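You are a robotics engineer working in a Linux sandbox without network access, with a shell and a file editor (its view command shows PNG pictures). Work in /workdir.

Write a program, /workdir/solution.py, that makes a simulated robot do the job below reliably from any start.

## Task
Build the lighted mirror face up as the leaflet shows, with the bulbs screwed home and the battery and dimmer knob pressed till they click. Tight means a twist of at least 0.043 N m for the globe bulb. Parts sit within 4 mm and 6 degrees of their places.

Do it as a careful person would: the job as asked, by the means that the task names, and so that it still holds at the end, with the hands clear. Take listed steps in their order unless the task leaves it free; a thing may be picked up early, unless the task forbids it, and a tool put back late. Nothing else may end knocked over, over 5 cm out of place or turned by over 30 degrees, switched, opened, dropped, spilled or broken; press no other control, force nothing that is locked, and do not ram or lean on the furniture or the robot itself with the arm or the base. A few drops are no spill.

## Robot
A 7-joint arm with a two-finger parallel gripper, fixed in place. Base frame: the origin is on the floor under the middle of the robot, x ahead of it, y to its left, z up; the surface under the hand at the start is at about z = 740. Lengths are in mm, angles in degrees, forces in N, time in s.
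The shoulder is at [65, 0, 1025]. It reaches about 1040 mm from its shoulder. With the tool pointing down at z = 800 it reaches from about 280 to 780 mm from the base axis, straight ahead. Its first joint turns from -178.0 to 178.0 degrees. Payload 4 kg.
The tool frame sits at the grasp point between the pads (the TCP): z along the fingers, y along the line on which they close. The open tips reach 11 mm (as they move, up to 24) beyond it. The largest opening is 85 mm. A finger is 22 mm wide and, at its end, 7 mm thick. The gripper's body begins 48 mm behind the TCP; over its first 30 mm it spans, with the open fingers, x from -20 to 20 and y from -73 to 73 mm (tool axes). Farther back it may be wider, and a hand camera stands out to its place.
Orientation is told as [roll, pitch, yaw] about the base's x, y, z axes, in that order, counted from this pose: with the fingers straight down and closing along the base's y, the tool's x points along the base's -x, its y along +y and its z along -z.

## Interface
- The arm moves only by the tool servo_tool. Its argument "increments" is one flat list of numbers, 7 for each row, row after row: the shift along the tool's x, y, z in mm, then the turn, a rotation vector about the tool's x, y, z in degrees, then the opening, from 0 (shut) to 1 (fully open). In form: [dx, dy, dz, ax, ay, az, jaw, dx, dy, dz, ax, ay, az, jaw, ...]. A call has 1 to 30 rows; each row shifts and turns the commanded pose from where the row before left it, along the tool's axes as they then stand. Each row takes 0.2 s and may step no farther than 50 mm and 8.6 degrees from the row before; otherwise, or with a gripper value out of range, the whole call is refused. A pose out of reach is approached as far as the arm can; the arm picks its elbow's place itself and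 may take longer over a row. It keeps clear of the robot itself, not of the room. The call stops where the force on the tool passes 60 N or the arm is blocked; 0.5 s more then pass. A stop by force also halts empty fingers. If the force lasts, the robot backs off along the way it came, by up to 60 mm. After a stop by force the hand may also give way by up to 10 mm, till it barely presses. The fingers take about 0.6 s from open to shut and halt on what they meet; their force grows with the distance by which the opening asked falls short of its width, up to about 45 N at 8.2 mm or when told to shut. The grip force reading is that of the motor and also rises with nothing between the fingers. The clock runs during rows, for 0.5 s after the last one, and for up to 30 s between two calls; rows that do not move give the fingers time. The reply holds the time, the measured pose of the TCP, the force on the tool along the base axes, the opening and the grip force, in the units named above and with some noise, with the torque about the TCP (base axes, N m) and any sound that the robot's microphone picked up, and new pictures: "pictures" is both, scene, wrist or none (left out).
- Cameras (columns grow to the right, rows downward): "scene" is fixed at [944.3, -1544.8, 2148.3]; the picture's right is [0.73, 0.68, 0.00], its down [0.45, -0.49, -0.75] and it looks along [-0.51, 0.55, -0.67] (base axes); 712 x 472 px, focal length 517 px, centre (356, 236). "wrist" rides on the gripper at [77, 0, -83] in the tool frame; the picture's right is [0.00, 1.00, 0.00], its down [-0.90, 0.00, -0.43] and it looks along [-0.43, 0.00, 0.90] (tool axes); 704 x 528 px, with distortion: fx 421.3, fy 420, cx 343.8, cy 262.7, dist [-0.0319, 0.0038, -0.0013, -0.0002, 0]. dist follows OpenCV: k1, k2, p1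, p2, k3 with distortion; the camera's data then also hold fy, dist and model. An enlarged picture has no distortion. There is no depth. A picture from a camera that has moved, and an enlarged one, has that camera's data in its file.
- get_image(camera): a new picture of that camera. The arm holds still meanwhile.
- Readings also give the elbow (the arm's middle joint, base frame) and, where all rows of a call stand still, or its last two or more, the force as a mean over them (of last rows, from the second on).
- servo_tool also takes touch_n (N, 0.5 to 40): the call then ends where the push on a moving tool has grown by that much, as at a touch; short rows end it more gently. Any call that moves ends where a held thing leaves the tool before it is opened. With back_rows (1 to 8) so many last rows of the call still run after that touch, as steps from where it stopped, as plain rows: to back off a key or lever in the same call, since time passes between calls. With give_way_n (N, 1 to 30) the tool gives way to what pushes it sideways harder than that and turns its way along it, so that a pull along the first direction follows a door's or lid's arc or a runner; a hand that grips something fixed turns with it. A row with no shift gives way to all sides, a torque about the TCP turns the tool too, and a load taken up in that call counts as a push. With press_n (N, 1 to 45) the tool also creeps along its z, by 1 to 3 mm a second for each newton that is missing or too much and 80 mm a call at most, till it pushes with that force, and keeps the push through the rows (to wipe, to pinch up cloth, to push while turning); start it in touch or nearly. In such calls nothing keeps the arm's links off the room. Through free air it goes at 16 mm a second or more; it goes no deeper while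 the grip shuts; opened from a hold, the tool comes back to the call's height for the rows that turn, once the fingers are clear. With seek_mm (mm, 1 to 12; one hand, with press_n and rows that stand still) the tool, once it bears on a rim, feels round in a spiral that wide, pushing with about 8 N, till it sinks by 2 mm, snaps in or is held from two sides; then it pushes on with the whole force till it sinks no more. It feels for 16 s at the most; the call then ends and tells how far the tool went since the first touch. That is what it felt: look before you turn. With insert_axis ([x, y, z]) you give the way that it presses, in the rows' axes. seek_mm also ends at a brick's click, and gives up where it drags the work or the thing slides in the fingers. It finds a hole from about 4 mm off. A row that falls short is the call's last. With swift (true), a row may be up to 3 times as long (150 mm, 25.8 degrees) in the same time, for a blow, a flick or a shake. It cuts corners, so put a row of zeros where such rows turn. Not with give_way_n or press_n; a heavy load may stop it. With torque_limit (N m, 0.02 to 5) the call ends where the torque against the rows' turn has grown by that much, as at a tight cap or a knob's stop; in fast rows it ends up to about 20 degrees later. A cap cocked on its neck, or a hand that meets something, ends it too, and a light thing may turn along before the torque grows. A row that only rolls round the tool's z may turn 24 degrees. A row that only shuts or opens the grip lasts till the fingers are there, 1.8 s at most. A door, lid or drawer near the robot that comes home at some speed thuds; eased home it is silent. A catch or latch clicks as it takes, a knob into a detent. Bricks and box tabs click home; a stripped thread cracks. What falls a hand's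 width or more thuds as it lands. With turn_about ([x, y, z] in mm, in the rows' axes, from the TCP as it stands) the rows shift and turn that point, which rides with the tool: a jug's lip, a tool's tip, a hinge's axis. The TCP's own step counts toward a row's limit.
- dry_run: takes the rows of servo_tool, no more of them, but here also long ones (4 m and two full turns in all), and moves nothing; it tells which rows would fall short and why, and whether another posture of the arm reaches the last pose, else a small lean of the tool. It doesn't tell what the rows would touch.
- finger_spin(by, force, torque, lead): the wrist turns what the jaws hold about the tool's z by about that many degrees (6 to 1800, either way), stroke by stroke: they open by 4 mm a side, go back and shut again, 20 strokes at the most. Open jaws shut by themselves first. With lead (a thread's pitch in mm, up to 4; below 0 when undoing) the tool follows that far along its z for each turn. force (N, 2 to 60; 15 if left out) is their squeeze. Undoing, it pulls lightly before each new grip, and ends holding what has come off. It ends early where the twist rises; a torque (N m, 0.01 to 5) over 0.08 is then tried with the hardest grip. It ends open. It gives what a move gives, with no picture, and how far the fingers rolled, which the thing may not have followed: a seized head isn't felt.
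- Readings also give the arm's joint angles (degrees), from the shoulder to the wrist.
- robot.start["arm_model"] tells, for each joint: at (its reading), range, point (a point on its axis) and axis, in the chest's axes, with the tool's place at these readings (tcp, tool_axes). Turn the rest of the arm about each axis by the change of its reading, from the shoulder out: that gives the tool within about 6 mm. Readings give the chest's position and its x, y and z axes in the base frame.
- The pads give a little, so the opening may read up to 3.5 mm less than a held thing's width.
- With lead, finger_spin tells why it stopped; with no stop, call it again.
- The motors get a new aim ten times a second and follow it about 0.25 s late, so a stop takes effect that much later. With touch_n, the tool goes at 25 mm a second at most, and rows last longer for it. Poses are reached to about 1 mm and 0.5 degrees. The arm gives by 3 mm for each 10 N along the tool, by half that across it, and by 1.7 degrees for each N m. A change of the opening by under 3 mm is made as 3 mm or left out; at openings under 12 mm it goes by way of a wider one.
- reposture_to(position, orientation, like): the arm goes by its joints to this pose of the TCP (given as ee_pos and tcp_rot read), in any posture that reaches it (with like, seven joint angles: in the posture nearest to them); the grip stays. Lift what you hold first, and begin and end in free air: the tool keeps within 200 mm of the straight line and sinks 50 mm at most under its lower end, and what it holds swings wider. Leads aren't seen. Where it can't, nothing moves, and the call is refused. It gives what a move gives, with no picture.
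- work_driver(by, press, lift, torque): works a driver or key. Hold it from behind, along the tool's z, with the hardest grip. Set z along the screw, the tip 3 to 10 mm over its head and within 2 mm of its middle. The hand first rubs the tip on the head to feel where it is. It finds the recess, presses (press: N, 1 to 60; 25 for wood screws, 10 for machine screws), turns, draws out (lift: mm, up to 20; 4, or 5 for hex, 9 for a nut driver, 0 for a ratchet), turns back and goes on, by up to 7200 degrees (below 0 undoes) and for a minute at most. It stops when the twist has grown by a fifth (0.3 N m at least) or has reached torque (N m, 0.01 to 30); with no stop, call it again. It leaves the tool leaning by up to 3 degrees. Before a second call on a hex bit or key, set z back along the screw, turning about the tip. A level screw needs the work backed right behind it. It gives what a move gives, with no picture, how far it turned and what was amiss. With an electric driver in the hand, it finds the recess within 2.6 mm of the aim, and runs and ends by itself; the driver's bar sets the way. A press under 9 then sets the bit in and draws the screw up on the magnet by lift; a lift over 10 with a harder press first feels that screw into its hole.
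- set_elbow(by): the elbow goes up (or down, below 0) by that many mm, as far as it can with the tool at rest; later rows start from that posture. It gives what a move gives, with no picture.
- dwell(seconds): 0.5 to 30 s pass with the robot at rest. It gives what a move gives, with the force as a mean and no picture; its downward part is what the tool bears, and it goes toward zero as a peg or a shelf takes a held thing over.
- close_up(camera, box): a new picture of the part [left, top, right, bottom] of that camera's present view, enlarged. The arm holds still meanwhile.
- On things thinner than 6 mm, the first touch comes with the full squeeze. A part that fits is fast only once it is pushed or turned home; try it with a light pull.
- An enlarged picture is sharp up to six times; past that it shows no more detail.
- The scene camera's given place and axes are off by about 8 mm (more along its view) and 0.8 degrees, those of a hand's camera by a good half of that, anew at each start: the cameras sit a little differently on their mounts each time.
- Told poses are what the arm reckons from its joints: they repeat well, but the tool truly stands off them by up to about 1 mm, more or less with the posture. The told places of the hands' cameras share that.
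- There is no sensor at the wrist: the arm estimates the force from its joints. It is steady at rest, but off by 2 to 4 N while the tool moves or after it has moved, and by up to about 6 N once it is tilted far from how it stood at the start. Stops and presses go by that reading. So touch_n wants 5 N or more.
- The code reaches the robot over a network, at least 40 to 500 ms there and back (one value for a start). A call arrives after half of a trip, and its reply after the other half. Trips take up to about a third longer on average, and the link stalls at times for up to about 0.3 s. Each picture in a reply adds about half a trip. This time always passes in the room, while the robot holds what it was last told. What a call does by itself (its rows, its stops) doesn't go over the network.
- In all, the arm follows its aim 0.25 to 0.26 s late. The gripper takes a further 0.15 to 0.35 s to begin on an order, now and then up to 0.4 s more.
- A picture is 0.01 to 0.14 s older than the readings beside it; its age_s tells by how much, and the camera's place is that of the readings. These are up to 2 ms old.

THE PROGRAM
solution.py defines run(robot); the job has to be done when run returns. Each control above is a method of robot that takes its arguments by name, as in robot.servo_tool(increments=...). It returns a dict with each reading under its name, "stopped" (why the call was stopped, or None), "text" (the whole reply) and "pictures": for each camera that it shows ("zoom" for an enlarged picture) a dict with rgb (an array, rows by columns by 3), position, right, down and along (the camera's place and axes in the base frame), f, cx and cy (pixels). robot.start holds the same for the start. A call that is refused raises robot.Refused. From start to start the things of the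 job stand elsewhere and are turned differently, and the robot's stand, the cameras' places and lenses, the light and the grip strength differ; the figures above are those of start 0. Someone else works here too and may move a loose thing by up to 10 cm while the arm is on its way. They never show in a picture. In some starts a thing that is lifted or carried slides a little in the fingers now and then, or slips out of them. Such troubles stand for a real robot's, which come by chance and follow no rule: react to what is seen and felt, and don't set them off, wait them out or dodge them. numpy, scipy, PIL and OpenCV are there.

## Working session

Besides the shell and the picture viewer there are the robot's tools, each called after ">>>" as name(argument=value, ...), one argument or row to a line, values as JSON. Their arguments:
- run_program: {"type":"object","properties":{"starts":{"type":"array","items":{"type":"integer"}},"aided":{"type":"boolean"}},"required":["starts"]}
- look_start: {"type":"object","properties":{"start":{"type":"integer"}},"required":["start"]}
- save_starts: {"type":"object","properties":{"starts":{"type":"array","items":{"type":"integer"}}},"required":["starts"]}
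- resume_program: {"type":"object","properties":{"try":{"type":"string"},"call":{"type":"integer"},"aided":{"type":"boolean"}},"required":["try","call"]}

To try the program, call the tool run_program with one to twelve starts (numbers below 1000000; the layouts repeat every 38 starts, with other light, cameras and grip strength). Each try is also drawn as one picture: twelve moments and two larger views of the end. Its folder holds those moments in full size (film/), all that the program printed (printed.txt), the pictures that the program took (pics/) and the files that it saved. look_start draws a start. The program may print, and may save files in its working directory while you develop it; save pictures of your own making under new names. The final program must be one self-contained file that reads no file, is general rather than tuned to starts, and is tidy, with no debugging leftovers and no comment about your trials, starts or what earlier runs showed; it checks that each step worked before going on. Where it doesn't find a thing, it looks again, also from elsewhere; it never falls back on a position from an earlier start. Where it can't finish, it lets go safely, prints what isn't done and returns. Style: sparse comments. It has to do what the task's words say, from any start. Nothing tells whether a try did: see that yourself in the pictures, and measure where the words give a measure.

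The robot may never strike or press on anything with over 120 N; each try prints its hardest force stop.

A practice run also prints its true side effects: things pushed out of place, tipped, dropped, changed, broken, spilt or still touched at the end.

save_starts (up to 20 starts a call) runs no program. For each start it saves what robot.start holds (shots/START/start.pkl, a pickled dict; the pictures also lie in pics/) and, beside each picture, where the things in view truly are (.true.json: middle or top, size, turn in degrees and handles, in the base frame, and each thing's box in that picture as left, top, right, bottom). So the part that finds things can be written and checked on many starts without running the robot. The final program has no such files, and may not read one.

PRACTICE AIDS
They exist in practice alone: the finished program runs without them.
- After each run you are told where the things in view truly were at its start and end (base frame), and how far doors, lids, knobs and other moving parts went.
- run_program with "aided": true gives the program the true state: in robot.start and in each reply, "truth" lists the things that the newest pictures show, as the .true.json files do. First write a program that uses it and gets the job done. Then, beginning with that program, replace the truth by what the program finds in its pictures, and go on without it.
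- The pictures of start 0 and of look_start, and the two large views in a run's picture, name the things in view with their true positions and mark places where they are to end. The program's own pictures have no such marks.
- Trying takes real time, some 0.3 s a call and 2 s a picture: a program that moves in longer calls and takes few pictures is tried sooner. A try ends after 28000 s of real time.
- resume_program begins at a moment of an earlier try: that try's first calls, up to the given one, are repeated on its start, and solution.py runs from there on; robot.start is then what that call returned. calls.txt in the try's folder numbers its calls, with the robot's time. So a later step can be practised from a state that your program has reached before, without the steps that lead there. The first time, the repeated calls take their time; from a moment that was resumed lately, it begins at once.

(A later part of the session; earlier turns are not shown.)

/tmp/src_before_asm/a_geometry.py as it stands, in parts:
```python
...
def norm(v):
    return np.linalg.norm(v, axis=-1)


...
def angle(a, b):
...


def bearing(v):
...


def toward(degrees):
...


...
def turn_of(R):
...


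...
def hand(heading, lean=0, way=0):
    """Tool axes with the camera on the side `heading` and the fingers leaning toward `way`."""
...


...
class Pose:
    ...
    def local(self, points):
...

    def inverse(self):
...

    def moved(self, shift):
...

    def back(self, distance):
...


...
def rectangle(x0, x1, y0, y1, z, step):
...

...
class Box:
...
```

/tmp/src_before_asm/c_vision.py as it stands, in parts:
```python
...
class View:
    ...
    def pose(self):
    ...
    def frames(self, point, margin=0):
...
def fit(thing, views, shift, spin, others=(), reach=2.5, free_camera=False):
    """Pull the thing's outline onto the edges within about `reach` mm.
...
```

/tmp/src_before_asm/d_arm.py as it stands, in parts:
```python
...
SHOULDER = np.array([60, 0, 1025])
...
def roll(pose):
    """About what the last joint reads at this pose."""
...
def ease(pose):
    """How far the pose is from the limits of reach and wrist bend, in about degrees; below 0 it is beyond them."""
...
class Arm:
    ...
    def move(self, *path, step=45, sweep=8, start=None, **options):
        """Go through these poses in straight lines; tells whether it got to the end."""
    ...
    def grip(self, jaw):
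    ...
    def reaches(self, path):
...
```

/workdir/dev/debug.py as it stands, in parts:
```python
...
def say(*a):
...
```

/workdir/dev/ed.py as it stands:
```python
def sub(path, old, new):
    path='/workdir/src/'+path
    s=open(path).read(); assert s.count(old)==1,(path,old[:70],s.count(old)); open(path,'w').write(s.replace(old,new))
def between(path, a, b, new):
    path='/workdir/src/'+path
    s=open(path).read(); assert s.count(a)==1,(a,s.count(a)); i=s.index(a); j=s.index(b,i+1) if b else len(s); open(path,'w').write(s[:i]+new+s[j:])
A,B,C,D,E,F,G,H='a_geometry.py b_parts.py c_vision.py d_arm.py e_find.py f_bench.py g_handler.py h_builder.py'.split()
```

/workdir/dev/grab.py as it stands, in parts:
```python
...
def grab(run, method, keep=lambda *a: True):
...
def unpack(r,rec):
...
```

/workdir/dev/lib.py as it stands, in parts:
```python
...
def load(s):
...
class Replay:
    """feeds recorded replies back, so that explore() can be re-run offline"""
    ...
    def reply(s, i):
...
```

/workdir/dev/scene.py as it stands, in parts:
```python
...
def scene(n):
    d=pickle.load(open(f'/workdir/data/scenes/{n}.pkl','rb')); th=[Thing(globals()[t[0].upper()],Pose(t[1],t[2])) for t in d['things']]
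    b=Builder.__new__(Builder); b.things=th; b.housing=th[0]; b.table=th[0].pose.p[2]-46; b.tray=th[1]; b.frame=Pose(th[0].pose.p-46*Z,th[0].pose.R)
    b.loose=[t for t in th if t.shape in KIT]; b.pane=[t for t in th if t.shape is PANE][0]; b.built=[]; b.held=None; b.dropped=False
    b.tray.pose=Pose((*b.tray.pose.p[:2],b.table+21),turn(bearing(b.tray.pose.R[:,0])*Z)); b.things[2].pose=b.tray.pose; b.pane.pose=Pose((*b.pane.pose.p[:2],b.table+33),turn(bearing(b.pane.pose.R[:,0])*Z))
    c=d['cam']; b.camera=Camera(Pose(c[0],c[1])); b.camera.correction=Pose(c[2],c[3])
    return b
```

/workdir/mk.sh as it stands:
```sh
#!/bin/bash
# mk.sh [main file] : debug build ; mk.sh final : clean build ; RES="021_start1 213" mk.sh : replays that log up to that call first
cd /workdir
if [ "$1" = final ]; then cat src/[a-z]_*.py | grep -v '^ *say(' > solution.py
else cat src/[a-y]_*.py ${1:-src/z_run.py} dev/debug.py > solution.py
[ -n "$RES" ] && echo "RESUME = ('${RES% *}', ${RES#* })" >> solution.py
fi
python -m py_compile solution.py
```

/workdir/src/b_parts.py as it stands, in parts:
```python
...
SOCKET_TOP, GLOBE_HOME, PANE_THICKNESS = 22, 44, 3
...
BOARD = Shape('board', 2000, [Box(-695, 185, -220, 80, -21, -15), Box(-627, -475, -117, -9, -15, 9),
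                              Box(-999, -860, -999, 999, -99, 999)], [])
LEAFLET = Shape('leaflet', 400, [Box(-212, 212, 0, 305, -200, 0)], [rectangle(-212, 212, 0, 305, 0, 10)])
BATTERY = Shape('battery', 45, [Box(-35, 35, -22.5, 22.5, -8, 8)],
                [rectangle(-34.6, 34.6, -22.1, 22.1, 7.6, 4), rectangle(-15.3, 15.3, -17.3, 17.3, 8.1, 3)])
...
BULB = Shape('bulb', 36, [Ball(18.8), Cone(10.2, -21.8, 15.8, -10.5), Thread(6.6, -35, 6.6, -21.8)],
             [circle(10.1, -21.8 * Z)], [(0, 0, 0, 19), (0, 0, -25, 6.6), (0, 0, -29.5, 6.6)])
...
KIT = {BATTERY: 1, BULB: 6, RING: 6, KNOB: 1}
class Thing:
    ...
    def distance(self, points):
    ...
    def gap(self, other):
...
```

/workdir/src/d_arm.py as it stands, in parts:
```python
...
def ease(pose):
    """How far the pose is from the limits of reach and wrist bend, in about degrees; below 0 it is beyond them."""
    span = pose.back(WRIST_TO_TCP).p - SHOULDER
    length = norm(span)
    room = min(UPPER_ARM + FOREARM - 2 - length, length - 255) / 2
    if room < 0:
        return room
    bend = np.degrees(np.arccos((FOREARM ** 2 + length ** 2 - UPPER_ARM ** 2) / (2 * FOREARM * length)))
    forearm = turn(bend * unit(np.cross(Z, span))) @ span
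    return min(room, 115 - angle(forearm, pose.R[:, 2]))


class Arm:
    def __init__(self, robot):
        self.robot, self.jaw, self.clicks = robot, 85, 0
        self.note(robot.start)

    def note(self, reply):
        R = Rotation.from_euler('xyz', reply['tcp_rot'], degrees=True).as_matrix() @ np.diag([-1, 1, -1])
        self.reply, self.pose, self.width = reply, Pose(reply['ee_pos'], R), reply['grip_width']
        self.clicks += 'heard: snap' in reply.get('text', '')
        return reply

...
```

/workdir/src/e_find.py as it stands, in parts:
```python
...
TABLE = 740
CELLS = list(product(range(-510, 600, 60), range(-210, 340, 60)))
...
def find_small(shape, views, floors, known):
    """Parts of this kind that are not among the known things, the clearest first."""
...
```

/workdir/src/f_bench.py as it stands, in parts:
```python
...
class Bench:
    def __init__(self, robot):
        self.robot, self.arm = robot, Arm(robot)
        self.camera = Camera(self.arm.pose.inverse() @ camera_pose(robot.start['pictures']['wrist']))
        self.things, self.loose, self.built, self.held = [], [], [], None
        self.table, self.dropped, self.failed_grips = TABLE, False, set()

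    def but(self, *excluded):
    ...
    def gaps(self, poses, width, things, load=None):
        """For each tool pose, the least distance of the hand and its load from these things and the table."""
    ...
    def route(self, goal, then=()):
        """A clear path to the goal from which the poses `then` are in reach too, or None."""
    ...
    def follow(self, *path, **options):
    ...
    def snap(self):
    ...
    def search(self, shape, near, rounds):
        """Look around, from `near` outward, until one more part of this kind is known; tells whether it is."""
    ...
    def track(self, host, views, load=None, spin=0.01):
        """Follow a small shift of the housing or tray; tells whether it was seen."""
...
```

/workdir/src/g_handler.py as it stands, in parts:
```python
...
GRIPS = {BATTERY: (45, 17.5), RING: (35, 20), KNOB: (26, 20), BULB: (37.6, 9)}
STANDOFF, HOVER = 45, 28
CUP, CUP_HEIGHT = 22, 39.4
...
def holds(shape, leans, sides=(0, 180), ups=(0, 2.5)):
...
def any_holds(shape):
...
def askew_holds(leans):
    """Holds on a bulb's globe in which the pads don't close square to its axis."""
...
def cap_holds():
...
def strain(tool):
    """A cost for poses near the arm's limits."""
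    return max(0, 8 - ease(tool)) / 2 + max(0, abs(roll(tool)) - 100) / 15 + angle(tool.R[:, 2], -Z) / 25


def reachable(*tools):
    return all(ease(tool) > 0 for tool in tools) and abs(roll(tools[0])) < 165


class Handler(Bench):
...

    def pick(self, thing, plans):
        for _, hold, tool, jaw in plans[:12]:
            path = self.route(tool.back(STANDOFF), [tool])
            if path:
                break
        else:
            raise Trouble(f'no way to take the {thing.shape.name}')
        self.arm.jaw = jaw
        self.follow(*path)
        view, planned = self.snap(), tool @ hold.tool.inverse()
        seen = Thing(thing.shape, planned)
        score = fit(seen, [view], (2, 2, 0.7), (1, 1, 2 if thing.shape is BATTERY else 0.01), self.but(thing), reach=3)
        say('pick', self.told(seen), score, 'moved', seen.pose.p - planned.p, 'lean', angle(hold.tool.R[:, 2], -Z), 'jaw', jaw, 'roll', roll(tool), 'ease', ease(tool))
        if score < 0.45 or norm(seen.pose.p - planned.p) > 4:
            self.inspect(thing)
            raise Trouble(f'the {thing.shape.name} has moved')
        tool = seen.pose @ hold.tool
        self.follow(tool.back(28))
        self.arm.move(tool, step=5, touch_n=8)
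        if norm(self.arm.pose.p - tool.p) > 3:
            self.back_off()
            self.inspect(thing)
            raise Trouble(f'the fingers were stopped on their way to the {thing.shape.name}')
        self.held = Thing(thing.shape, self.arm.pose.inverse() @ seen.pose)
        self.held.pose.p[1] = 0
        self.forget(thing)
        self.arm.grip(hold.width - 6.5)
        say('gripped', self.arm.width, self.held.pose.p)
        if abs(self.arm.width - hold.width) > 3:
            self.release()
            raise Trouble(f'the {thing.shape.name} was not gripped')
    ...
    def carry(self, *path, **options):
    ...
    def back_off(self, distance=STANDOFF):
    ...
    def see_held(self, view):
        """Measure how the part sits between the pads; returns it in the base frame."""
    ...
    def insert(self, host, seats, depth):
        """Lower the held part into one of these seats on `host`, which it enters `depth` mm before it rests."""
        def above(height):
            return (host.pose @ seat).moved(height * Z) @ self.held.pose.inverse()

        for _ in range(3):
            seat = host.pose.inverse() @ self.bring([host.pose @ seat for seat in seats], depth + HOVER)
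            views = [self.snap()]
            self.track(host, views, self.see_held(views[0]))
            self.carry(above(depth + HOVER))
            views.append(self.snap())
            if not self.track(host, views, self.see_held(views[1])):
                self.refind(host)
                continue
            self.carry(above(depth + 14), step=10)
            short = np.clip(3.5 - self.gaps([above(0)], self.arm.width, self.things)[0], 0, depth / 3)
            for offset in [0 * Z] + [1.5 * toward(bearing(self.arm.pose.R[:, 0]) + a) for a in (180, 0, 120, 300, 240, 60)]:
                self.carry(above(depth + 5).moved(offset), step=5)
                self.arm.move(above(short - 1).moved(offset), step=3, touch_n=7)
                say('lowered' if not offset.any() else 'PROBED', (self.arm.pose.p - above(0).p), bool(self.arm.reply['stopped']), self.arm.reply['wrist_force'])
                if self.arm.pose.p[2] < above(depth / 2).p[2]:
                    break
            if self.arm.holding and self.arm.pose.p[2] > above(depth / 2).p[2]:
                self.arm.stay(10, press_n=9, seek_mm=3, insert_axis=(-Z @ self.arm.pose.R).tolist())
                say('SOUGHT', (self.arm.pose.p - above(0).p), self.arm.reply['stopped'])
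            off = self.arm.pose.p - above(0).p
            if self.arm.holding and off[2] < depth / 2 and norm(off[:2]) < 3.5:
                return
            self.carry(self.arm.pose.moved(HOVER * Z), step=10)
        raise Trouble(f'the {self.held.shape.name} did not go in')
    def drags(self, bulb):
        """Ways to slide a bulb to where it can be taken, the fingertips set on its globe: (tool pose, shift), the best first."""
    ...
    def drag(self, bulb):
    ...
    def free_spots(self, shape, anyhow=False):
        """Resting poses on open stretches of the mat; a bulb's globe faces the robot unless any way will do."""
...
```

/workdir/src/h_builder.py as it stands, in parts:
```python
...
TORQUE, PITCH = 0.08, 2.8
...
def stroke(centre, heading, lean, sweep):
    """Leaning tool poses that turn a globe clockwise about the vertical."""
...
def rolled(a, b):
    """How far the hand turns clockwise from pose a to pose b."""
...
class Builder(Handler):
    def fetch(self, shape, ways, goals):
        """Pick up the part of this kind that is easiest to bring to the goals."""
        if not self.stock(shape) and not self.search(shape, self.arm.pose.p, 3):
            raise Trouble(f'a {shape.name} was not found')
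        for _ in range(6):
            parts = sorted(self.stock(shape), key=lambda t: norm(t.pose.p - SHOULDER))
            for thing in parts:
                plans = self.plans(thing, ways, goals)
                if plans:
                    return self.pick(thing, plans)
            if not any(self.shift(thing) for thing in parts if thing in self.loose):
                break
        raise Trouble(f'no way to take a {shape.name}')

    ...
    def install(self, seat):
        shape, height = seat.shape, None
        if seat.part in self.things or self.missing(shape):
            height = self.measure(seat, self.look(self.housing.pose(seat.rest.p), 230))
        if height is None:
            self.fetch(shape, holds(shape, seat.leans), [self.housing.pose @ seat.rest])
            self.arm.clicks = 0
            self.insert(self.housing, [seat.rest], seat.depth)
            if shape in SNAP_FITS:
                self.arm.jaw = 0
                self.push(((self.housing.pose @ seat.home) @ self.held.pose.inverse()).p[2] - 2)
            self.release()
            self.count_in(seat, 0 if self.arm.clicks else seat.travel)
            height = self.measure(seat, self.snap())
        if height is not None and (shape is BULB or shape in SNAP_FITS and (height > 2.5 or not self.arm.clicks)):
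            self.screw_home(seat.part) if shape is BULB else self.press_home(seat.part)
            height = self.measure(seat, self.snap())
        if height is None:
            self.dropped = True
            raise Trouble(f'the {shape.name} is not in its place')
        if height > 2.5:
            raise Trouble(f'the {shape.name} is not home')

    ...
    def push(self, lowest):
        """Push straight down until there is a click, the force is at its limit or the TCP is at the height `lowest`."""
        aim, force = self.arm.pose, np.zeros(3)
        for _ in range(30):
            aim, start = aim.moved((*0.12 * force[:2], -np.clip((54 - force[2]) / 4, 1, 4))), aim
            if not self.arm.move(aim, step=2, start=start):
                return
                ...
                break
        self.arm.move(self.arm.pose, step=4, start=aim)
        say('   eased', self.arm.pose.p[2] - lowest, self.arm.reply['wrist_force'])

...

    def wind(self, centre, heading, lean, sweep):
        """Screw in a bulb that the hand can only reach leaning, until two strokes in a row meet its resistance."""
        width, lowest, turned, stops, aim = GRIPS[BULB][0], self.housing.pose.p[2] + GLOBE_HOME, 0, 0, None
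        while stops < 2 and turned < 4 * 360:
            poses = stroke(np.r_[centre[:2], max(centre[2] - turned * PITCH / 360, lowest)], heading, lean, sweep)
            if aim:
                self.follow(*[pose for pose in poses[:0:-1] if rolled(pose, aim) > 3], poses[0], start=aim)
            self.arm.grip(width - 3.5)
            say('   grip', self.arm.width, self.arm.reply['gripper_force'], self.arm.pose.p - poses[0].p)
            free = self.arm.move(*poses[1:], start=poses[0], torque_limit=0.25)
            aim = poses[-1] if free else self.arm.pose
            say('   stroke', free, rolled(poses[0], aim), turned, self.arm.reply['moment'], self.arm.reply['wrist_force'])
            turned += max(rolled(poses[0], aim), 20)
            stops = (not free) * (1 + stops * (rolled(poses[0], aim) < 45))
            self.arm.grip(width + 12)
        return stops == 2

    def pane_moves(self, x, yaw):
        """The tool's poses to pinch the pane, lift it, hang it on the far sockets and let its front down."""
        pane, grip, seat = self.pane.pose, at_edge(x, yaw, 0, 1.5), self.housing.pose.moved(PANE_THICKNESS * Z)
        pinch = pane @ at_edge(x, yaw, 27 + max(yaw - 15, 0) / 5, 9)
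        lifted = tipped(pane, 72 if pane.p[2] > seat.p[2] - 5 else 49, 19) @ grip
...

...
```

```bash
cd /workdir; python - <<'EOF'
import re,glob,numpy as np
R={}
for f in sorted(glob.glob('runs/03[456]*/log.txt')):
    L=open(f).read().split('\n'); sh=None
    for i,l in enumerate(L):
        m=re.search(r'in hand (\w+)@\[\s*(-?\d+)',l)
        if m: sh=m[1]+('T' if int(m[2])>150 else '')
        m=re.search(r'(lowered|PROBED) \[([^\]]*)\] (\w+) \[([^\]]*)\]',l)
        if m:
            z=[float(x) for x in m[2].split()]; F=[float(x) for x in m[4].split(',')]
            nx=next((re.sub(r'\s+',' ',x)[:110] for x in L[i+1:i+12] if 'in seat' in x or 'PROBED' in x or 'inspected' in x),'')
            R.setdefault(sh,[]).append((z[2],F[2],m[3],m[1],np.hypot(*z[:2]).round(1),f[5:17],nx))
for sh,v in R.items():
    v.sort(); a=np.array([x[:2] for x in v]); print(sh,len(v),np.percentile(a[:,0],(5,25,50,75,90)),np.percentile(a[:,1],(5,25,50,75,90)))
    if sh in('bulb','bulbT'):
        for x in v:
            if x[0]>1.1: print('   ',x)
EOF
```

```text
battery 32 [-0.2135  0.11    0.275   0.5325  0.72  ] [-0.625  0.55   1.55   2.3    3.73 ]
ring 187 [-0.167  0.12   0.36   0.615  1.154] [-0.4  0.7  2.   3.   3.8]
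bulb 200 [-1.1915 -0.7025 -0.35    0.1625  2.664 ] [-1.1   0.4   1.5   2.8   4.71]
    (1.25, 3.7, 'False', 'lowered', np.float64(1.4), '035_start77/', '[269] in seat bulb@[105 68 98] t0/0 err[ 0.6 -0.4 1.3] 0.98 0.98 [ 0.24 -0.28 8.14]')
    (1.34, 4.9, 'False', 'lowered', np.float64(1.4), '036_start99/', '[375] in seat bulb@[-105 -68 98] t0/0 err[-0.1 -0.9 1. ] 0.89 0.89 [0.09 0.3 8.49]')
    (1.45, 0.1, 'True', 'PROBED', np.float64(1.4), '036_start103', '[367] in seat bulb@[105 0 99] t0/0 err[-0.1 0.3 1.6] 0.74 0.74 [-0.24 0.32 8.83]')
    (1.75, 5.8, 'False', 'lowered', np.float64(0.9), '036_start93/', '[516] in seat bulb@[104 -66 90] t1 0.25 0.25 [ 0.56 0.43 -0.06]')
    (1.76, 1.6, 'True', 'lowered', np.float64(0.8), '035_start79/', '[311] in seat bulb@[105 1 99] t0/0 err[0.1 0.7 1.9] 0.67 0.67 [-0.65 0.42 8.91]')
    (1.91, 4.7, 'False', 'lowered', np.float64(0.2), '034_start0/l', '[286] in seat bulb@[-106 1 99] t0/0 err[0.2 1.5 1.8] 0.73 0.73 [-1.04 -0.25 8.58]')
    (2.05, 7.2, 'False', 'lowered', np.float64(0.8), '034_start20/', '[378] in seat bulb@[-106 68 98] t0/0 err[-1.4 1.2 1.1] 0.7 0.7 [-1.06 -0.45 8.2 ]')
    (2.38, 8.2, 'False', 'lowered', np.float64(0.5), '034_start20/', '[438] in seat bulb@[-104 1 98] t0/0 err[1. 0.6 0.6] 0.81 0.81 [-0.02 0.32 7.94]')
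    (2.41, 0.1, 'True', 'lowered', np.float64(0.0), '035_start96/', '[580] in seat bulb@[-105 0 99] t0/0 err[-0.7 0.2 1.5] 0.67 0.67 [-0.41 0.13 8.74]')
    (2.43, 1.9, 'True', 'lowered', np.float64(0.6), '035_start77/', '[299] in seat bulb@[-105 1 99] t0/0 err[-0. -0.2 1.5] 0.72 0.72 [-0.21 0.09 8.7 ]')
    (2.55, 5.4, 'False', 'lowered', np.float64(0.4), '036_start90/', '[314] PROBED [-0.78 -0.9 -0.95] False [3.4, -0.6, 2.3]')
    (2.61, 5.2, 'False', 'lowered', np.float64(0.2), '035_start80/', '[305] PROBED [ 0.68 -1.16 2.61] False [-2.9, 0.3, 5.7]')
    (2.61, 5.7, 'False', 'PROBED', np.float64(1.3), '035_start80/', '[307] PROBED [0.28 0.54 2.91] True [-1.2, 0.1, 0.7]')
    (2.63, 5.4, 'False', 'lowered', np.float64(0.8), '036_start94/', '[257] PROBED [ 0.86 -0.58 2.83] True [-1.8, 0.0, 1.0]')
    (2.66, 2.8, 'False', 'lowered', np.float64(0.6), '035_start86/', '[236] PROBED [ 1.02 -0.08 -0.84] False [-1.9, -0.5, 0.4]')
    (2.7, 2.2, 'True', 'lowered', np.float64(0.8), '035_start77/', '[412] PROBED [-0.97 -0.22 -0.2 ] False [1.1, -1.0, 2.5]')
    (2.73, 2.8, 'False', 'lowered', np.float64(0.4), '035_start82/', '[224] PROBED [ 0.4 -0.55 -0.87] False [0.6, -2.0, 0.1]')
    (2.83, 1.0, 'True', 'PROBED', np.float64(1.0), '036_start94/', '[259] PROBED [-0.74 0.72 3.73] True [-0.8, -0.7, 0.6]')
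    (2.85, 6.2, 'False', 'lowered', np.float64(0.5), '036_start103', '[364] PROBED [ 0.1 -1.4 1.45] True [0.5, -1.3, 0.1]')
    (2.86, 2.5, 'True', 'lowered', np.float64(0.6), '036_start91/', '[431] PROBED [ 0.06 -1.06 -0.84] False [2.9, 0.3, 3.6]')
    (2.87, 0.7, 'True', 'lowered', np.float64(0.5), '034_start22/', '')
    (2.88, 1.9, 'True', 'lowered', np.float64(0.5), '036_start104', '[371] PROBED [-0.92 -0.07 -0.52] False [-1.0, -0.7, 3.3]')
    (2.91, 0.7, 'True', 'PROBED', np.float64(0.6), '035_start80/', '[309] PROBED [-0.42 -0.96 -0.89] False [-2.3, 2.0, 3.4]')
    (2.96, 4.9, 'False', 'lowered', np.float64(0.6), '036_start104', '[258] PROBED [-0.82 -0.42 -0.54] False [-2.3, -0.8, 3.3]')
    (3.03, 1.2, 'True', 'lowered', np.float64(0.6), '035_start77/', '[236] PROBED [-1.64 0.04 -0.57] False [-0.2, -3.5, 3.1]')
    (3.06, 5.3, 'False', 'lowered', np.float64(0.5), '034_start33/', '[340] in seat bulb@[106 66 99] t0/0 err[0.3 1. 1.6] 0.77 0.77 [ 0.95 -2.42 9.03]')
    (3.07, -1.7, 'True', 'lowered', np.float64(0.6), '034_start35/', '[580] in seat bulb@[105 -67 98] t0/0 err[-0.1 -0.1 1. ] 0.77 0.77 [ 0.56 -0.21 8.28]')
    (3.12, 1.6, 'True', 'lowered', np.float64(0.5), '034_start22/', '[436] in seat bulb@[107 67 98] t0/0 err[ 1.2 -0.6 0.9] 0.93 0.93 [ 0.69 -1.57 7.66]')
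    (3.14, 1.3, 'True', 'lowered', np.float64(0.8), '034_start22/', '[581] in seat bulb@[106 -69 98] t0/0 err[ 1.2 -0.7 0.6] 0.91 0.91 [-0.08 0.63 7.72]')
    (3.15, 7.2, 'False', 'lowered', np.float64(0.9), '035_start87/', '[344] PROBED [-0.1 0.43 -0.05] False [-0.1, -0.8, 3.7]')
    (3.24, 5.7, 'False', 'lowered', np.float64(1.1), '034_start22/', '')
    (3.71, 0.8, 'True', 'lowered', np.float64(1.2), '034_start0/l', '[428] in seat bulb@[104 -67 97] t1/0 err[ 1.2 0.4 -0. ] 0.72 0.72 [0.5 0.64 7.24]')
    (3.73, 0.6, 'True', 'PROBED', np.float64(1.0), '036_start94/', '[261] PROBED [ 0.26 -0.88 -0.97] False [2.0, 2.5, 0.3]')
    (3.83, -0.6, 'True', 'lowered', np.float64(0.2), '034_start7/l', '[423] in seat bulb@[106 -68 98] t0/0 err[ 0.5 -0.1 1.3] 0.99 0.99 [0.55 0.39 8.47]')
    (4.75, 1.6, 'True', 'lowered', np.float64(0.9), '034_start22/', '[385] in seat bulb@[-105 68 99] t0/0 err[ 1. -0.5 1.5] 0.99 0.99 [-0.41 0.39 8.7 ]')
bulbT 32 [ 0.0755  0.655   6.085  11.87   12.609 ] [-0.915  0.75   2.1    4.15   5.49 ]
    (1.29, 5.2, 'False', 'lowered', np.float64(0.4), '034_start0/l', '[355] inspected bulb@[256 0 41] t0/0 err[ 0.6 -1.2 -2.6]')
    (1.45, 5.5, 'False', 'lowered', np.float64(0.7), '036_start91/', '[497] inspected bulb@[325 67 41] t0/0 err[-0.2 -0.8 -1.8]')
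    (10.72, 0.6, 'True', 'PROBED', np.float64(1.4), '035_start84/', '[232] PROBED [ 0.17 1.15 12.22] True [-1.4, 1.4, 1.3]')
    (10.92, 0.8, 'True', 'PROBED', np.float64(1.1), '035_start84/', '[244] inspected bulb@[184 70 42] t0/0 err[-0.1 -1. -1.2]')
    (11.12, -0.3, 'True', 'PROBED', np.float64(0.9), '035_start84/', '[230] PROBED [-0.43 -1.35 10.72] True [-1.3, 2.7, 0.6]')
    (11.22, 0.1, 'True', 'lowered', np.float64(0.8), '035_start84/', '[226] PROBED [ 1.47 -1.15 11.82] True [-0.3, -0.9, 1.2]')
    (11.22, 0.4, 'True', 'PROBED', np.float64(1.4), '035_start84/', '[445] PROBED [-0.16 0.91 12.02] True [-0.4, 0.7, 1.7]')
    (11.22, 1.1, 'True', 'lowered', np.float64(0.6), '035_start84/', '[443] PROBED [ 0.94 -0.99 11.22] True [-1.4, 1.5, 0.4]')
    (11.48, -1.3, 'True', 'lowered', np.float64(0.7), '034_start33/', '[415] inspected bulb@[186 -1 44] t0/0 err[0.1 0.1 1. ]')
    (11.82, 1.2, 'True', 'PROBED', np.float64(1.9), '035_start84/', '[228] PROBED [-0.83 0.35 11.12] True [0.9, 0.3, -0.3]')
    (12.02, 1.7, 'True', 'PROBED', np.float64(0.9), '035_start84/', '[447] PROBED [-1.26 -1.29 -0.38] False [-0.7, -1.4, 3.2]')
    (12.22, 1.3, 'True', 'PROBED', np.float64(1.2), '035_start84/', '[234] PROBED [ 1.97 0.25 12.82] True [0.3, 2.1, -0.1]')
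    (12.41, 1.5, 'True', 'lowered', np.float64(0.5), '036_start104', '[432] PROBED [-1.05 0.59 12.81] True [0.4, -1.0, 2.2]')
    (12.51, 2.2, 'True', 'PROBED', np.float64(1.1), '036_start104', '[436] PROBED [-0.05 1.39 12.71] True [1.4, -0.9, 2.9]')
    (12.62, -2.2, 'True', 'lowered', np.float64(0.3), '034_start35/', '[402] inspected bulb@[184 0 42] t0/0 err[-0.7 -0.2 -0.6]')
    (12.71, 2.9, 'True', 'PROBED', np.float64(1.4), '036_start104', '[438] PROBED [ 0.15 -0.81 0.61] False [-1.9, -1.3, 4.6]')
    (12.81, 2.2, 'True', 'PROBED', np.float64(1.2), '036_start104', '[434] PROBED [ 0.95 -0.61 12.51] True [-0.7, -1.2, 2.2]')
    (12.82, -0.1, 'True', 'PROBED', np.float64(2.0), '035_start84/', '[236] PROBED [-0.83 -0.75 10.92] True [0.0, -1.4, 0.8]')
knob 32 [-0.2565  0.1675  0.43    0.725   6.32  ] [0.31  1.575 2.5   3.625 4.49 ]
```

```bash
cd /workdir; cp -r src /tmp/src_v4; python - <<'EOF'
exec(open('/workdir/dev/ed.py').read())
# pop cancels the click
sub(D,"self.robot, self.jaw, self.clicks = robot, 85, 0","self.robot, self.jaw, self.clicked = robot, 85, False")
sub(D,"""        self.clicks += 'heard: snap' in reply.get('text', '')
""","""        sounds = str(reply.get('heard'))
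        if 'snap' in sounds or 'pop' in sounds:
            self.clicked = sounds.rfind('snap') > sounds.rfind('pop')
""")
sub(D,"length - 255) / 2","length - 285) / 2")
sub(H,"self.arm.clicks = 0","self.arm.clicked = False")
s=open('/workdir/src/'+H).read().replace('self.arm.clicks','self.arm.clicked'); open('/workdir/src/'+H,'w').write(s)
sub(H,"self.arm.move(self.arm.pose, step=4, start=aim)","self.arm.move(self.arm.pose.moved(-Z), step=4, start=aim)")
# reach margin
sub(G,"max(0, 8 - ease(tool)) / 2 +","max(0, 18 - ease(tool)) / 3 +")
sub(G,"""def reachable(*tools):""","""def alike(a, b):
    return norm(a.p - b.p) < 12 and norm(turn_of(a.R.T @ b.R)) < 10


def reachable(*tools):""")
between(G,"    def pick(self, thing, plans):","        if score < 0.45 or norm(seen.pose.p - planned.p) > 4:",'''    def pick(self, thing, plans):
        """Take the part by the first of these plans that has a clear path; tells whether one has."""
        tried = []
        for _, hold, tool, jaw in plans:
            if len(tried) < 8 and not any(alike(tool, other) for other in tried + self.blocked):
                path = self.route(tool.back(STANDOFF), [tool])
                if path:
                    self.arm.jaw = jaw
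                    self.follow(*path)
                    self.grasp(thing, hold, tool)
                    return True
                say('NO ROUTE', self.told(thing), tool.R[:, 2], roll(tool), ease(tool))
                tried.append(tool)
        return False

    def grasp(self, thing, hold, tool):
        view, planned = self.snap(), tool @ hold.tool.inverse()
        seen, spin = Thing(thing.shape, planned), {BATTERY: (0.5, 0.5, 2), BULB: (1, 1, 0.01)}.get(thing.shape, (0.3, 0.3, 0.01))
        score = fit(seen, [view], (2, 2, 0.7), spin, self.but(thing), reach=3)
        say('pick', self.told(seen), score, 'moved', seen.pose.p - planned.p, 'lean', angle(hold.tool.R[:, 2], -Z), 'jaw', self.arm.jaw, 'roll', roll(tool), 'ease', ease(tool))
''')
sub(G,"""        if norm(self.arm.pose.p - tool.p) > 3:
            self.back_off()
""","""        if norm(self.arm.pose.p - tool.p) > 3:
            self.blocked.append(tool)
            self.back_off()
""")
sub(F,"self.table, self.dropped, self.failed_grips = TABLE, False, set()","self.table, self.dropped, self.blocked, self.failed_grips = TABLE, False, [], set()")
sub(G,"""            self.track(host, views, self.see_held(views[0]))
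            self.carry(above(depth + HOVER))
""","""            self.track(host, views, self.see_held(views[0]))
            if not self.arm.reaches([above(depth + HOVER), above(0)]):
                say('REPLAN')
                continue
            self.carry(above(depth + HOVER))
""")
sub(G,"""            for offset in [0 * Z] + [1.5 * toward(bearing(self.arm.pose.R[:, 0]) + a) for a in (180, 0, 120, 300, 240, 60)]:
""","""            around = [1.5 * toward(bearing(self.arm.pose.R[:, 0]) + a) for a in (180, 0, 120, 300, 240, 60)]
            for offset in (0 * Z, *around, 0 * Z):
""")
sub(G,"""                if self.arm.pose.p[2] < above(depth / 2).p[2]:
                    break""","""                if self.arm.pose.p[2] < above(depth / 4).p[2]:
                    break""")
sub(H,"""            for thing in parts:
                plans = self.plans(thing, ways, goals)
                if plans:
                    return self.pick(thing, plans)
""","""            if any(self.pick(thing, self.plans(thing, ways, goals)) for thing in parts):
                return
""")
sub(H,"""            plans = self.plans(thing, ways, goals)
            if plans:
                self.pick(thing, plans)
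                return put()""","""            if self.pick(thing, self.plans(thing, ways, goals)):
                return put()""")
between(H,"    def wind(self, centre","    def pane_moves",'''    def wind(self, centre, heading, lean, sweep):
        """Screw in a bulb that the hand can only reach leaning, until it has had its turns and resists three strokes."""
        width, lowest = GRIPS[BULB][0], self.housing.pose.p[2] + GLOBE_HOME
        needed, turned, stops, aim = min(centre[2] - lowest + 2, 8.2) / PITCH * 360, 0, 0, None
        while turned < needed + 500:
            poses = stroke(np.r_[centre[:2], max(centre[2] - turned * PITCH / 360, lowest)], heading, lean, sweep)
            if aim:
                self.follow(*[pose for pose in poses[:0:-1] if rolled(pose, aim) > 3], poses[0], start=aim)
            self.arm.grip(width - 3.5)
            say('   grip', self.arm.width, self.arm.reply['gripper_force'], self.arm.pose.p - poses[0].p)
            free = self.arm.move(*poses[1:], start=poses[0], torque_limit=0.25)
            aim = poses[-1] if free else self.arm.pose
            say('   stroke', free, rolled(poses[0], aim), turned, self.arm.reply['moment'], self.arm.reply['wrist_force'])
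            turned += max(rolled(poses[0], aim), 25)
            stops = (not free) * (1 + stops * (rolled(poses[0], aim) < 45))
            self.arm.grip(width + 12)
            if stops >= 3 and turned > needed:
                return True
        return False

''')
EOF
grep -n "b.dropped" dev/scene.py; sed -i 's/b.dropped=False/b.dropped=False; b.blocked=[]/' dev/scene.py; ./mk.sh
cat > /tmp/t5.py <<'EOF'
__name__='x'; exec(open('/workdir/dev/scene.py').read())
for n in range(38):
    try: b=scene(n)
    except Exception as e: print(n,e); continue
    L=[t for t in b.things if t.shape is LEAFLET][0]
    print(n,np.round(b.frame.local(L.pose.p)),len([t for t in b.loose if t.shape is BULB]),[(b.told(t),round(t.gap(L))) for t in b.loose if t.gap(L)<30])
EOF
python /tmp/t5.py
```

```text
15:    b.loose=[t for t in th if t.shape in KIT]; b.pane=[t for t in th if t.shape is PANE][0]; b.built=[]; b.held=None; b.dropped=False
0 [ -3. 143.   5.] 6 [('bulb@[233 147  20] t70', 2)]
1 [-53. 156.   4.] 6 [('bulb@[182 194  20] t71', 7)]
2 [-62. 143.   6.] 6 []
3 [-16. 148.   4.] 6 []
4 [ 30. 157.   3.] 6 [('bulb@[257 151  19] t70', 1)]
5 [ 23. 150.   4.] 6 []
6 [-43. 159.   1.] 6 []
7 [-63. 156.   4.] 6 []
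8 [ 20. 145.   4.] 6 []
9 [ -5. 158.   3.] 6 [('bulb@[256 201  20] t62', 30)]
10 [ 40. 148.   2.] 6 []
11 [-38. 153.   7.] 6 []
12 [ 14. 144.   0.] 6 []
13 [-14. 142.   1.] 6 []
14 [-31. 146.   4.] 6 []
15 [-12. 158.   4.] 6 []
16 [  4. 146.   2.] 6 [('bulb@[238 173  49] t60', 2)]
17 [ 71. 176.   3.] 6 [('bulb@[227 148  19] t68', 4)]
18 [ 32. 148.   2.] 6 []
19 [-37. 155.   4.] 6 []
20 [ 34. 152.   3.] 6 [('bulb@[153 137  19] t68', 1)]
21 [-82. 161.   1.] 6 []
22 [-32. 154.   5.] 6 []
23 [-13. 152.   4.] 6 []
24 [-39. 146.   3.] 6 []
25 [ 40. 157.   4.] 6 []
26 [-28. 158.   2.] 6 []
27 [  2. 157.  -0.] 6 []
28 [  7. 157.   5.] 6 []
29 [ 38. 160.   4.] 6 []
30 [-51. 160.  -2.] 6 [('bulb@[196 201  19] t72', 13)]
31 [ 40. 156.   4.] 6 [('bulb@[196 133  19] t68', 5)]
32 [-64. 149.   5.] 6 []
33 [-22. 158.   4.] 6 [('bulb@[213 176  18] t70', 4)]
34 [ 95. 148.   3.] 6 []
35 [-12. 152.   3.] 6 [('bulb@[204 150  19] t67', 3)]
36 [-46. 164.   4.] 6 []
37 [ 17. 161.   0.] 6 []
```

```bash
cd /workdir; python - <<'EOF'
exec(open('/workdir/dev/ed.py').read())
sub(B,"[Box(-212, 212, 0, 305, -200, 0)], [rectangle(-212, 212, 0, 305, 0, 10)])","[Box(-212, 212, 0, 305, -6, 0), Box(-165, 165, 0, 305, -200, 0)],\n                [rectangle(-212, 212, 0, 305, 0, 10)])")
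EOF
cat > /tmp/g2.py <<'EOF'
import sys
__name__='x'; exec(open('/workdir/dev/grab.py').read())
print(len(grab(sys.argv[1],sys.argv[2])))
EOF
python /tmp/g2.py 036_start92 drag > /tmp/o1 2>&1 & python /tmp/g2.py 036_start92 take_stock > /tmp/o2 2>&1; wait; cat /tmp/o1 /tmp/o2
```

```text
Not done: bulb 6 and all that follows it in the leaflet (no way to take a bulb).
7
Not done: bulb 6 and all that follows it in the leaflet (no way to take a bulb).
65
```

```bash
cd /workdir; cat > /tmp/t6.py <<'EOF'
__name__='x'; exec(open('/workdir/dev/scene.py').read())
say=lambda *a:None
run='036_start92'; r=Replay(run); REC=pickle.load(open(f'/workdir/data/grab_{run}_take_stock.pkl','rb'))
for rec in REC:
    if not (rec['i']<70 or 410<rec['i']<425 or 620<rec['i']<672): continue
    things,args,views=unpack(r,rec)
    b=scene(16); b.frame=Pose(things[0].pose.p-46*Z,things[0].pose.R)
    things=[t for t in things if not(t.shape is BULB and b.frame.local(t.pose.p)[1]>160)]
    tgt=b.frame((225,185,19))
    if not any(v.frames(tgt) for v in views): continue
    f=find_small(BULB,views,[(b.frame,CELLS)],things)
    print(rec['i'],[b.told(t) for t in f])
EOF
python /tmp/t6.py > /tmp/o6 2>&1 &
cat > /tmp/t7.py <<'EOF'
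__name__='x'; exec(open('/workdir/dev/scene.py').read())
run='036_start92'; r=Replay(run); REC=pickle.load(open(f'/workdir/data/grab_{run}_drag.pkl','rb'))
rec=REC[0]
things,args,views=unpack(r,rec)
b=scene(16); bulb=min(things,key=lambda t:norm(t.pose.p-args[0].pose.p)); b.things=things; b.loose=[t for t in things if t.shape in KIT and things.index(t) not in rec['built']]
b.frame=Pose(things[0].pose.p-46*Z,things[0].pose.R)
L=[t for t in things if t.shape is LEAFLET][0]; print(b.frame.local(L.pose.p), L.pose.local(bulb.pose.p),b.told(bulb), bulb.pose.R[:,2]@b.frame.R)
spots=b.free_spots(BULB); anyhow=b.free_spots(BULB,anyhow=True)
for ways,goals in [(any_holds(BULB),spots),(askew_holds((20, 35, 50, 68, 90)) + cap_holds(), spots),(holds(BULB, (90, 112, 135, 158)), anyhow),(askew_holds((68, 90, 112, 130, 145, 160)), anyhow)]:
    print(len(b.plans(bulb,ways,goals)))
others=b.but(bulb); out=bearing(bulb.pose.p-SHOULDER); y0=bearing(b.frame.R[:,0]); res=[]
for heading,lean,way in product(range(0,360,10),(10,20,30,40,50),range(-90,91,15)):
    tool=Pose(bulb.pose.p,hand(y0+heading,lean,out+way)).back(CUP_HEIGHT)
    if reachable(tool,tool.back(45)):
        g=b.gaps([tool,tool.back(20),tool.back(45)],CUP,others).min()
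        if g>0 and abs(tool.R[2,1])<.4: res.append((round(g,1),heading,lean,way,round(ease(tool)),np.round(tool.R[:,1]@b.frame.R,2)))
for x in sorted(res,key=lambda x:(x[2],-x[0]))[:60]: print(x)
EOF
python /tmp/t7.py; wait; cat /tmp/o6
```

```text
[  4.1  146.16   2.04] [219.44  28.94 -21.64] bulb@[222 187  18] t69 [0.09 0.93 0.36]
0
0
0
0
(np.float64(2.3), 10, 20, 45, 1, array([ 0.14, -0.95, -0.28]))
(np.float64(2.3), 190, 20, 45, 1, array([-0.14,  0.95,  0.28]))
(np.float64(0.9), 20, 20, 45, 1, array([ 0.3 , -0.9 , -0.31]))
(np.float64(0.9), 200, 20, 45, 1, array([-0.3 ,  0.9 ,  0.31]))
(np.float64(0.6), 10, 20, 30, 12, array([ 0.14, -0.94, -0.32]))
(np.float64(0.6), 190, 20, 30, 12, array([-0.14,  0.94,  0.32]))
(np.float64(0.1), 0, 20, 45, 1, array([-0.03, -0.97, -0.24]))
(np.float64(0.1), 180, 20, 45, 1, array([0.03, 0.97, 0.24]))
(np.float64(1.9), 0, 30, 45, 18, array([-0.07, -0.94, -0.34]))
(np.float64(1.9), 180, 30, 45, 18, array([0.07, 0.94, 0.34]))
(np.float64(0.1), 170, 30, 45, 18, array([0.23, 0.93, 0.28]))
(np.float64(0.1), 350, 30, 45, 18, array([-0.23, -0.93, -0.28]))
(np.float64(7.6), 10, 40, 60, 5, array([ 0.04, -0.92, -0.4 ]))
(np.float64(7.6), 190, 40, 60, 5, array([-0.04,  0.92,  0.4 ]))
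(np.float64(5.9), 0, 40, 60, 5, array([-0.1 , -0.95, -0.31]))
(np.float64(5.9), 180, 40, 60, 5, array([0.1 , 0.95, 0.31]))
(np.float64(4.5), 170, 40, 60, 5, array([0.24, 0.95, 0.2 ]))
(np.float64(4.5), 350, 40, 60, 5, array([-0.24, -0.95, -0.2 ]))
(np.float64(2.8), 160, 40, 60, 5, array([0.37, 0.92, 0.09]))
(np.float64(2.8), 340, 40, 60, 5, array([-0.37, -0.92, -0.09]))
(np.float64(2.0), 170, 40, 45, 32, array([0.27, 0.9 , 0.35]))
(np.float64(2.0), 350, 40, 45, 32, array([-0.27, -0.9 , -0.35]))
(np.float64(1.1), 150, 40, 60, 5, array([ 0.49,  0.87, -0.02]))
(np.float64(1.1), 330, 40, 60, 5, array([-0.49, -0.87,  0.02]))
(np.float64(0.7), 160, 40, 45, 32, array([0.41, 0.88, 0.26]))
(np.float64(0.7), 340, 40, 45, 32, array([-0.41, -0.88, -0.26]))
(np.float64(7.9), 0, 50, 60, 9, array([-0.15, -0.92, -0.37]))
(np.float64(7.9), 180, 50, 60, 9, array([0.15, 0.92, 0.37]))
(np.float64(6.4), 170, 50, 60, 9, array([0.27, 0.93, 0.24]))
(np.float64(6.4), 350, 50, 60, 9, array([-0.27, -0.93, -0.24]))
(np.float64(5.2), 160, 50, 60, 9, array([0.39, 0.91, 0.11]))
(np.float64(5.2), 340, 50, 60, 9, array([-0.39, -0.91, -0.11]))
(np.float64(4.0), 150, 50, 60, 9, array([ 0.49,  0.87, -0.02]))
(np.float64(4.0), 330, 50, 60, 9, array([-0.49, -0.87,  0.02]))
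(np.float64(3.0), 140, 50, 60, 9, array([ 0.58,  0.8 , -0.15]))
(np.float64(2.6), 130, 50, 60, 9, array([ 0.65,  0.71, -0.28]))
(np.float64(2.3), 160, 50, 45, 42, array([0.45, 0.84, 0.3 ]))
(np.float64(2.3), 340, 50, 45, 42, array([-0.45, -0.84, -0.3 ]))
(np.float64(1.6), 150, 50, 45, 42, array([0.56, 0.81, 0.18]))
(np.float64(1.3), 310, 50, 60, 9, array([-0.65, -0.71,  0.28]))
(np.float64(0.7), 140, 50, 45, 42, array([0.66, 0.75, 0.05]))
(np.float64(0.4), 320, 50, 60, 9, array([-0.58, -0.8 ,  0.15]))
(np.float64(0.1), 110, 50, 45, 42, array([ 0.82,  0.45, -0.34]))
(np.float64(0.1), 290, 50, 45, 42, array([-0.82, -0.45,  0.34]))
36 ['bulb@[356 108  24] t65', 'bulb@[378  -1  25] t67', 'bulb@[183 -60  26] t68', 'bulb@[255   0  43] t1', 'bulb@[225 185  19] t75', 'bulb@[185  70  43] t0']
39 []
42 []
45 []
48 ['bulb@[228 182  17] t101']
51 ['bulb@[236 175  46] t70']
57 []
60 []
63 []
69 ['bulb@[242 183  44] t60']
419 ['bulb@[223 185  18] t67']
630 []
633 []
639 []
642 []
645 ['bulb@[225 185  14] t97']
648 []
654 []
657 []
663 ['bulb@[241 185  47] t62']
671 ['bulb@[222 187  18] t66']
```

```bash
cd /workdir; grep -h "gripped 1[0-9]\|drag \|cupped\|dragged" runs/03[0-6]*/log.txt | cut -c1-170; cat > /tmp/t7.py <<'EOF'
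__name__='x'; exec(open('/workdir/dev/scene.py').read())
run='036_start92'; r=Replay(run); REC=pickle.load(open(f'/workdir/data/grab_{run}_drag.pkl','rb'))
rec=REC[0]
things,args,views=unpack(r,rec)
b=scene(16); bulb=min(things,key=lambda t:norm(t.pose.p-args[0].pose.p)); b.things=things; b.loose=[t for t in things if t.shape in KIT and things.index(t) not in rec['built']]
b.frame=Pose(things[0].pose.p-46*Z,things[0].pose.R)
spots=b.free_spots(BULB); others=b.but(bulb)
print(b.frame.local(b.tray.pose.p))
for dv in (10,0,-10,-20,-25,-30,-35,-40,-50):
    row=[]
    for du in (0,4,8,12,16,20,28):
        m=Thing(BULB,bulb.pose.moved(b.frame.R@(du,dv,0)))
        row.append('%d/%d/%d'%tuple(len(b.plans(m,w,spots,others)) for w in (any_holds(BULB),askew_holds((20,35,50,68,90)),cap_holds())))
    print(dv,row,[round(m.gap(t),1) for t in others if t.shape is BOARD])
EOF
time python /tmp/t7.py
```

```text
[91] drag [  0.08 -80.    -0.02] 0.0
[94] cupped [-0.64 -0.15  2.25] None [-0.4, 1.1, 3.4]
[95] dragged [-0.71  0.24  5.15] None [-0.4, 1.8, 0.0]
[226] drag [110.     0.23  -0.03] 10.0
[229] cupped [ 0.53 -0.24  1.26] None [1.0, -0.8, 5.0]
[230] dragged [-0.29 -1.36  6.07] None [0.7, 0.5, 0.8]
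[78] drag [-0.05 90.    0.  ] 0.0
[81] cupped [-0.42 -1.27  0.34] None [0.4, 0.1, 3.9]
[82] dragged [-3.2  62.78 -3.96] stopped in row 10: the force on the tool changed by as much as was asked; the commanded pose now lies on the row's line, as far along as 
[95] drag [-0.04 70.    0.  ] 0.0
[98] cupped [ 0.16 -0.09  1.78] None [-0.5, 0.2, 1.5]
[99] dragged [-5.02 56.12 -1.02] stopped in row 7: the force on the tool changed by as much as was asked; the commanded pose now lies on the row's line, as far along as t
[112] drag [-0.04 70.    0.  ] 0.0
[115] cupped [ 0.01 -0.11  2.01] None [-0.4, 1.0, 2.9]
[116] dragged [-3.86 -1.53 -3.89] None [-2.9, 1.8, 11.6]
[129] drag [ 15.33 -12.85   0.01] 0.0
[132] cupped [0.79 0.95 1.33] None [-1.2, 0.0, 1.4]
[133] dragged [ 0.38 -1.52  0.83] None [-2.0, 3.0, 4.0]
[517] drag [ 30.68 -25.67   0.02] 10.0
[520] cupped [-0.55 -0.59  1.67] None [1.5, -0.8, 3.7]
[521] dragged [ 1.5  -1.33 -0.8 ] None [1.2, -1.8, 9.2]
[486] drag [110.     0.18  -0.04] 10.0
[489] cupped [ 0.63 -0.48  1.16] None [0.7, -0.5, 5.4]
[490] dragged [-0.74 -0.89  6.29] None [-1.3, 2.0, 1.3]
[76] drag [ 0.   90.   -0.01] 0.0
[79] cupped [ 0.1  -0.48  0.94] None [0.3, 0.5, 1.9]
[80] dragged [-3.47 59.97 -3.66] stopped in row 11: the force on the tool changed by as much as was asked; the commanded pose now lies on the row's line, as far along as 
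[101] drag [ 0.   70.   -0.01] 0.0
[104] cupped [-0.1  -0.19  2.31] None [1.1, -0.4, 1.4]
[105] dragged [  3.98 -31.66  -2.39] stopped in row 13: the force on the tool changed by as much as was asked; the commanded pose now lies on the row's line, as far along
[451] drag [ 30.64 -25.71   0.03] 10.0
[454] cupped [ 0.06 -0.13  1.92] None [-0.1, -0.4, 3.3]
[455] dragged [ 2.69 -0.47 -0.9 ] None [0.6, -1.0, 8.8]
[136] drag [110.     0.16   0.03] 10.0
[139] cupped [1.03 0.03 0.9 ] None [-0.5, -1.4, 4.1]
[140] dragged [-0.93 -0.39  5.93] None [0.2, -0.6, 0.3]
[251.25  38.79  20.85]
10 ['0/0/0', '0/0/0', '0/0/0', '0/0/0', '0/0/0', '0/1/0', '0/3/0'] [np.float64(45.9)]
0 ['0/0/0', '0/0/0', '0/0/0', '0/0/0', '0/0/0', '0/0/0', '0/7/0'] [np.float64(35.9)]
-10 ['0/0/0', '0/0/0', '0/0/0', '0/0/0', '0/0/0', '0/0/0', '1/11/0'] [np.float64(25.9)]
-20 ['0/0/0', '0/0/0', '0/0/0', '0/0/0', '0/0/0', '0/0/0', '2/13/0'] [np.float64(15.9)]
-25 ['0/2/0', '0/2/0', '0/2/0', '0/2/0', '0/2/0', '0/2/0', '5/18/0'] [np.float64(10.9)]
-30 ['0/4/0', '0/4/0', '0/4/0', '0/4/0', '0/4/0', '0/4/0', '6/25/0'] [np.float64(5.9)]
-35 ['0/12/0', '0/12/0', '0/12/0', '0/12/0', '0/12/0', '0/13/0', '10/33/0'] [np.float64(0.9)]
-40 ['2/16/0', '2/16/0', '2/16/0', '2/16/0', '2/17/0', '2/20/0', '10/40/0'] [np.float64(-4.0)]
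-50 ['10/19/0', '10/19/0', '10/19/0', '10/19/0', '10/21/0', '10/27/0', '10/31/0'] [np.float64(-5.7)]
real	0m41.821s
user	0m41.881s
sys	0m0.099s
```

```bash
cd /workdir; python - <<'EOF'
exec(open('/workdir/dev/ed.py').read())
between(G,"    def drags(self, bulb):","    def drag(self, bulb):",'''    def drags(self, bulb):
        """Ways to slide a bulb to where it can be taken, the fingertips set on its globe: (tool pose, shift), the best first."""
        others, out, found, useless = self.but(bulb), bearing(bulb.pose.p - SHOULDER), [], []
        least, ways = [min(bulb.gap(thing), 2) - 1.5 for thing in others], any_holds(BULB) + askew_holds((20, 35, 50, 68, 90))
        leans = [(0, 0), (10, 0), *product((20, 30, 40), (0, 40, -40, 55, -55))]
        for heading, (lean, swivel), side in product(bearing(self.tray.pose.R[:, 0]) + np.arange(0, 360, 5), leans, (1, -1)):
            tool = Pose(bulb.pose.p, hand(heading, lean, out + swivel)).back(CUP_HEIGHT)
            along = side * tool.R[:, 1]
            for shift in np.outer(range(0, 160, 10), toward(bearing(along))) if abs(along[2]) < 0.37 else ():
                moved, poses = Thing(BULB, bulb.pose.moved(shift)), [tool.moved(shift), tool.moved(shift).back(STANDOFF)]
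                blocked = any(moved.gap(thing) < gap for thing, gap in zip(others, least))
                if blocked or not reachable(*poses) or self.gaps(poses, CUP, others).min() < 2.5:
                    break
                room = min(thing.distance(moved.pose.p + 25 * Z) for thing in others if thing.shape is not BOARD)
                found.append((norm(shift) / 8 + lean / 2 + strain(tool) - min(room, 60), tool, shift))
        for _, tool, shift in sorted(found, key=lambda drag: drag[0]):
            if shift.any() and all(norm(shift - other) > 9 for other in useless):
                if self.plans(Thing(BULB, bulb.pose.moved(shift)), ways, self.free_spots(BULB), others):
                    yield tool, shift
                else:
                    useless.append(shift)

''')
EOF
cat > /tmp/t7.py <<'EOF'
__name__='x'; exec(open('/workdir/dev/scene.py').read())
run='036_start92'; r=Replay(run); REC=pickle.load(open(f'/workdir/data/grab_{run}_drag.pkl','rb'))
for rec in REC[:4]:
    things,args,views=unpack(r,rec)
    b=scene(16); bulb=min(things,key=lambda t:norm(t.pose.p-args[0].pose.p)); b.things=things; b.loose=[t for t in things if t.shape in KIT and things.index(t) not in rec['built']]
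    b.frame=Pose(things[0].pose.p-46*Z,things[0].pose.R); t=time.time(); print(b.told(bulb))
    for tool,shift in islice(b.drags(bulb),5): print('  ',shift@b.frame.R,tool.R[:,2]@b.frame.R,tool.R[:,1]@b.frame.R,ease(tool),b.gaps([tool],CUP,b.but(bulb)))
    print(time.time()-t)
EOF
time python /tmp/t7.py
```

```text
bulb@[222 187  18] t69
3.350423812866211
bulb@[222 187  17] t69
3.3997902870178223
bulb@[222 187  17] t99
3.1358494758605957
bulb@[222 186  18] t70
3.8502728939056396
real	0m14.168s
user	0m14.308s
sys	0m0.056s
```

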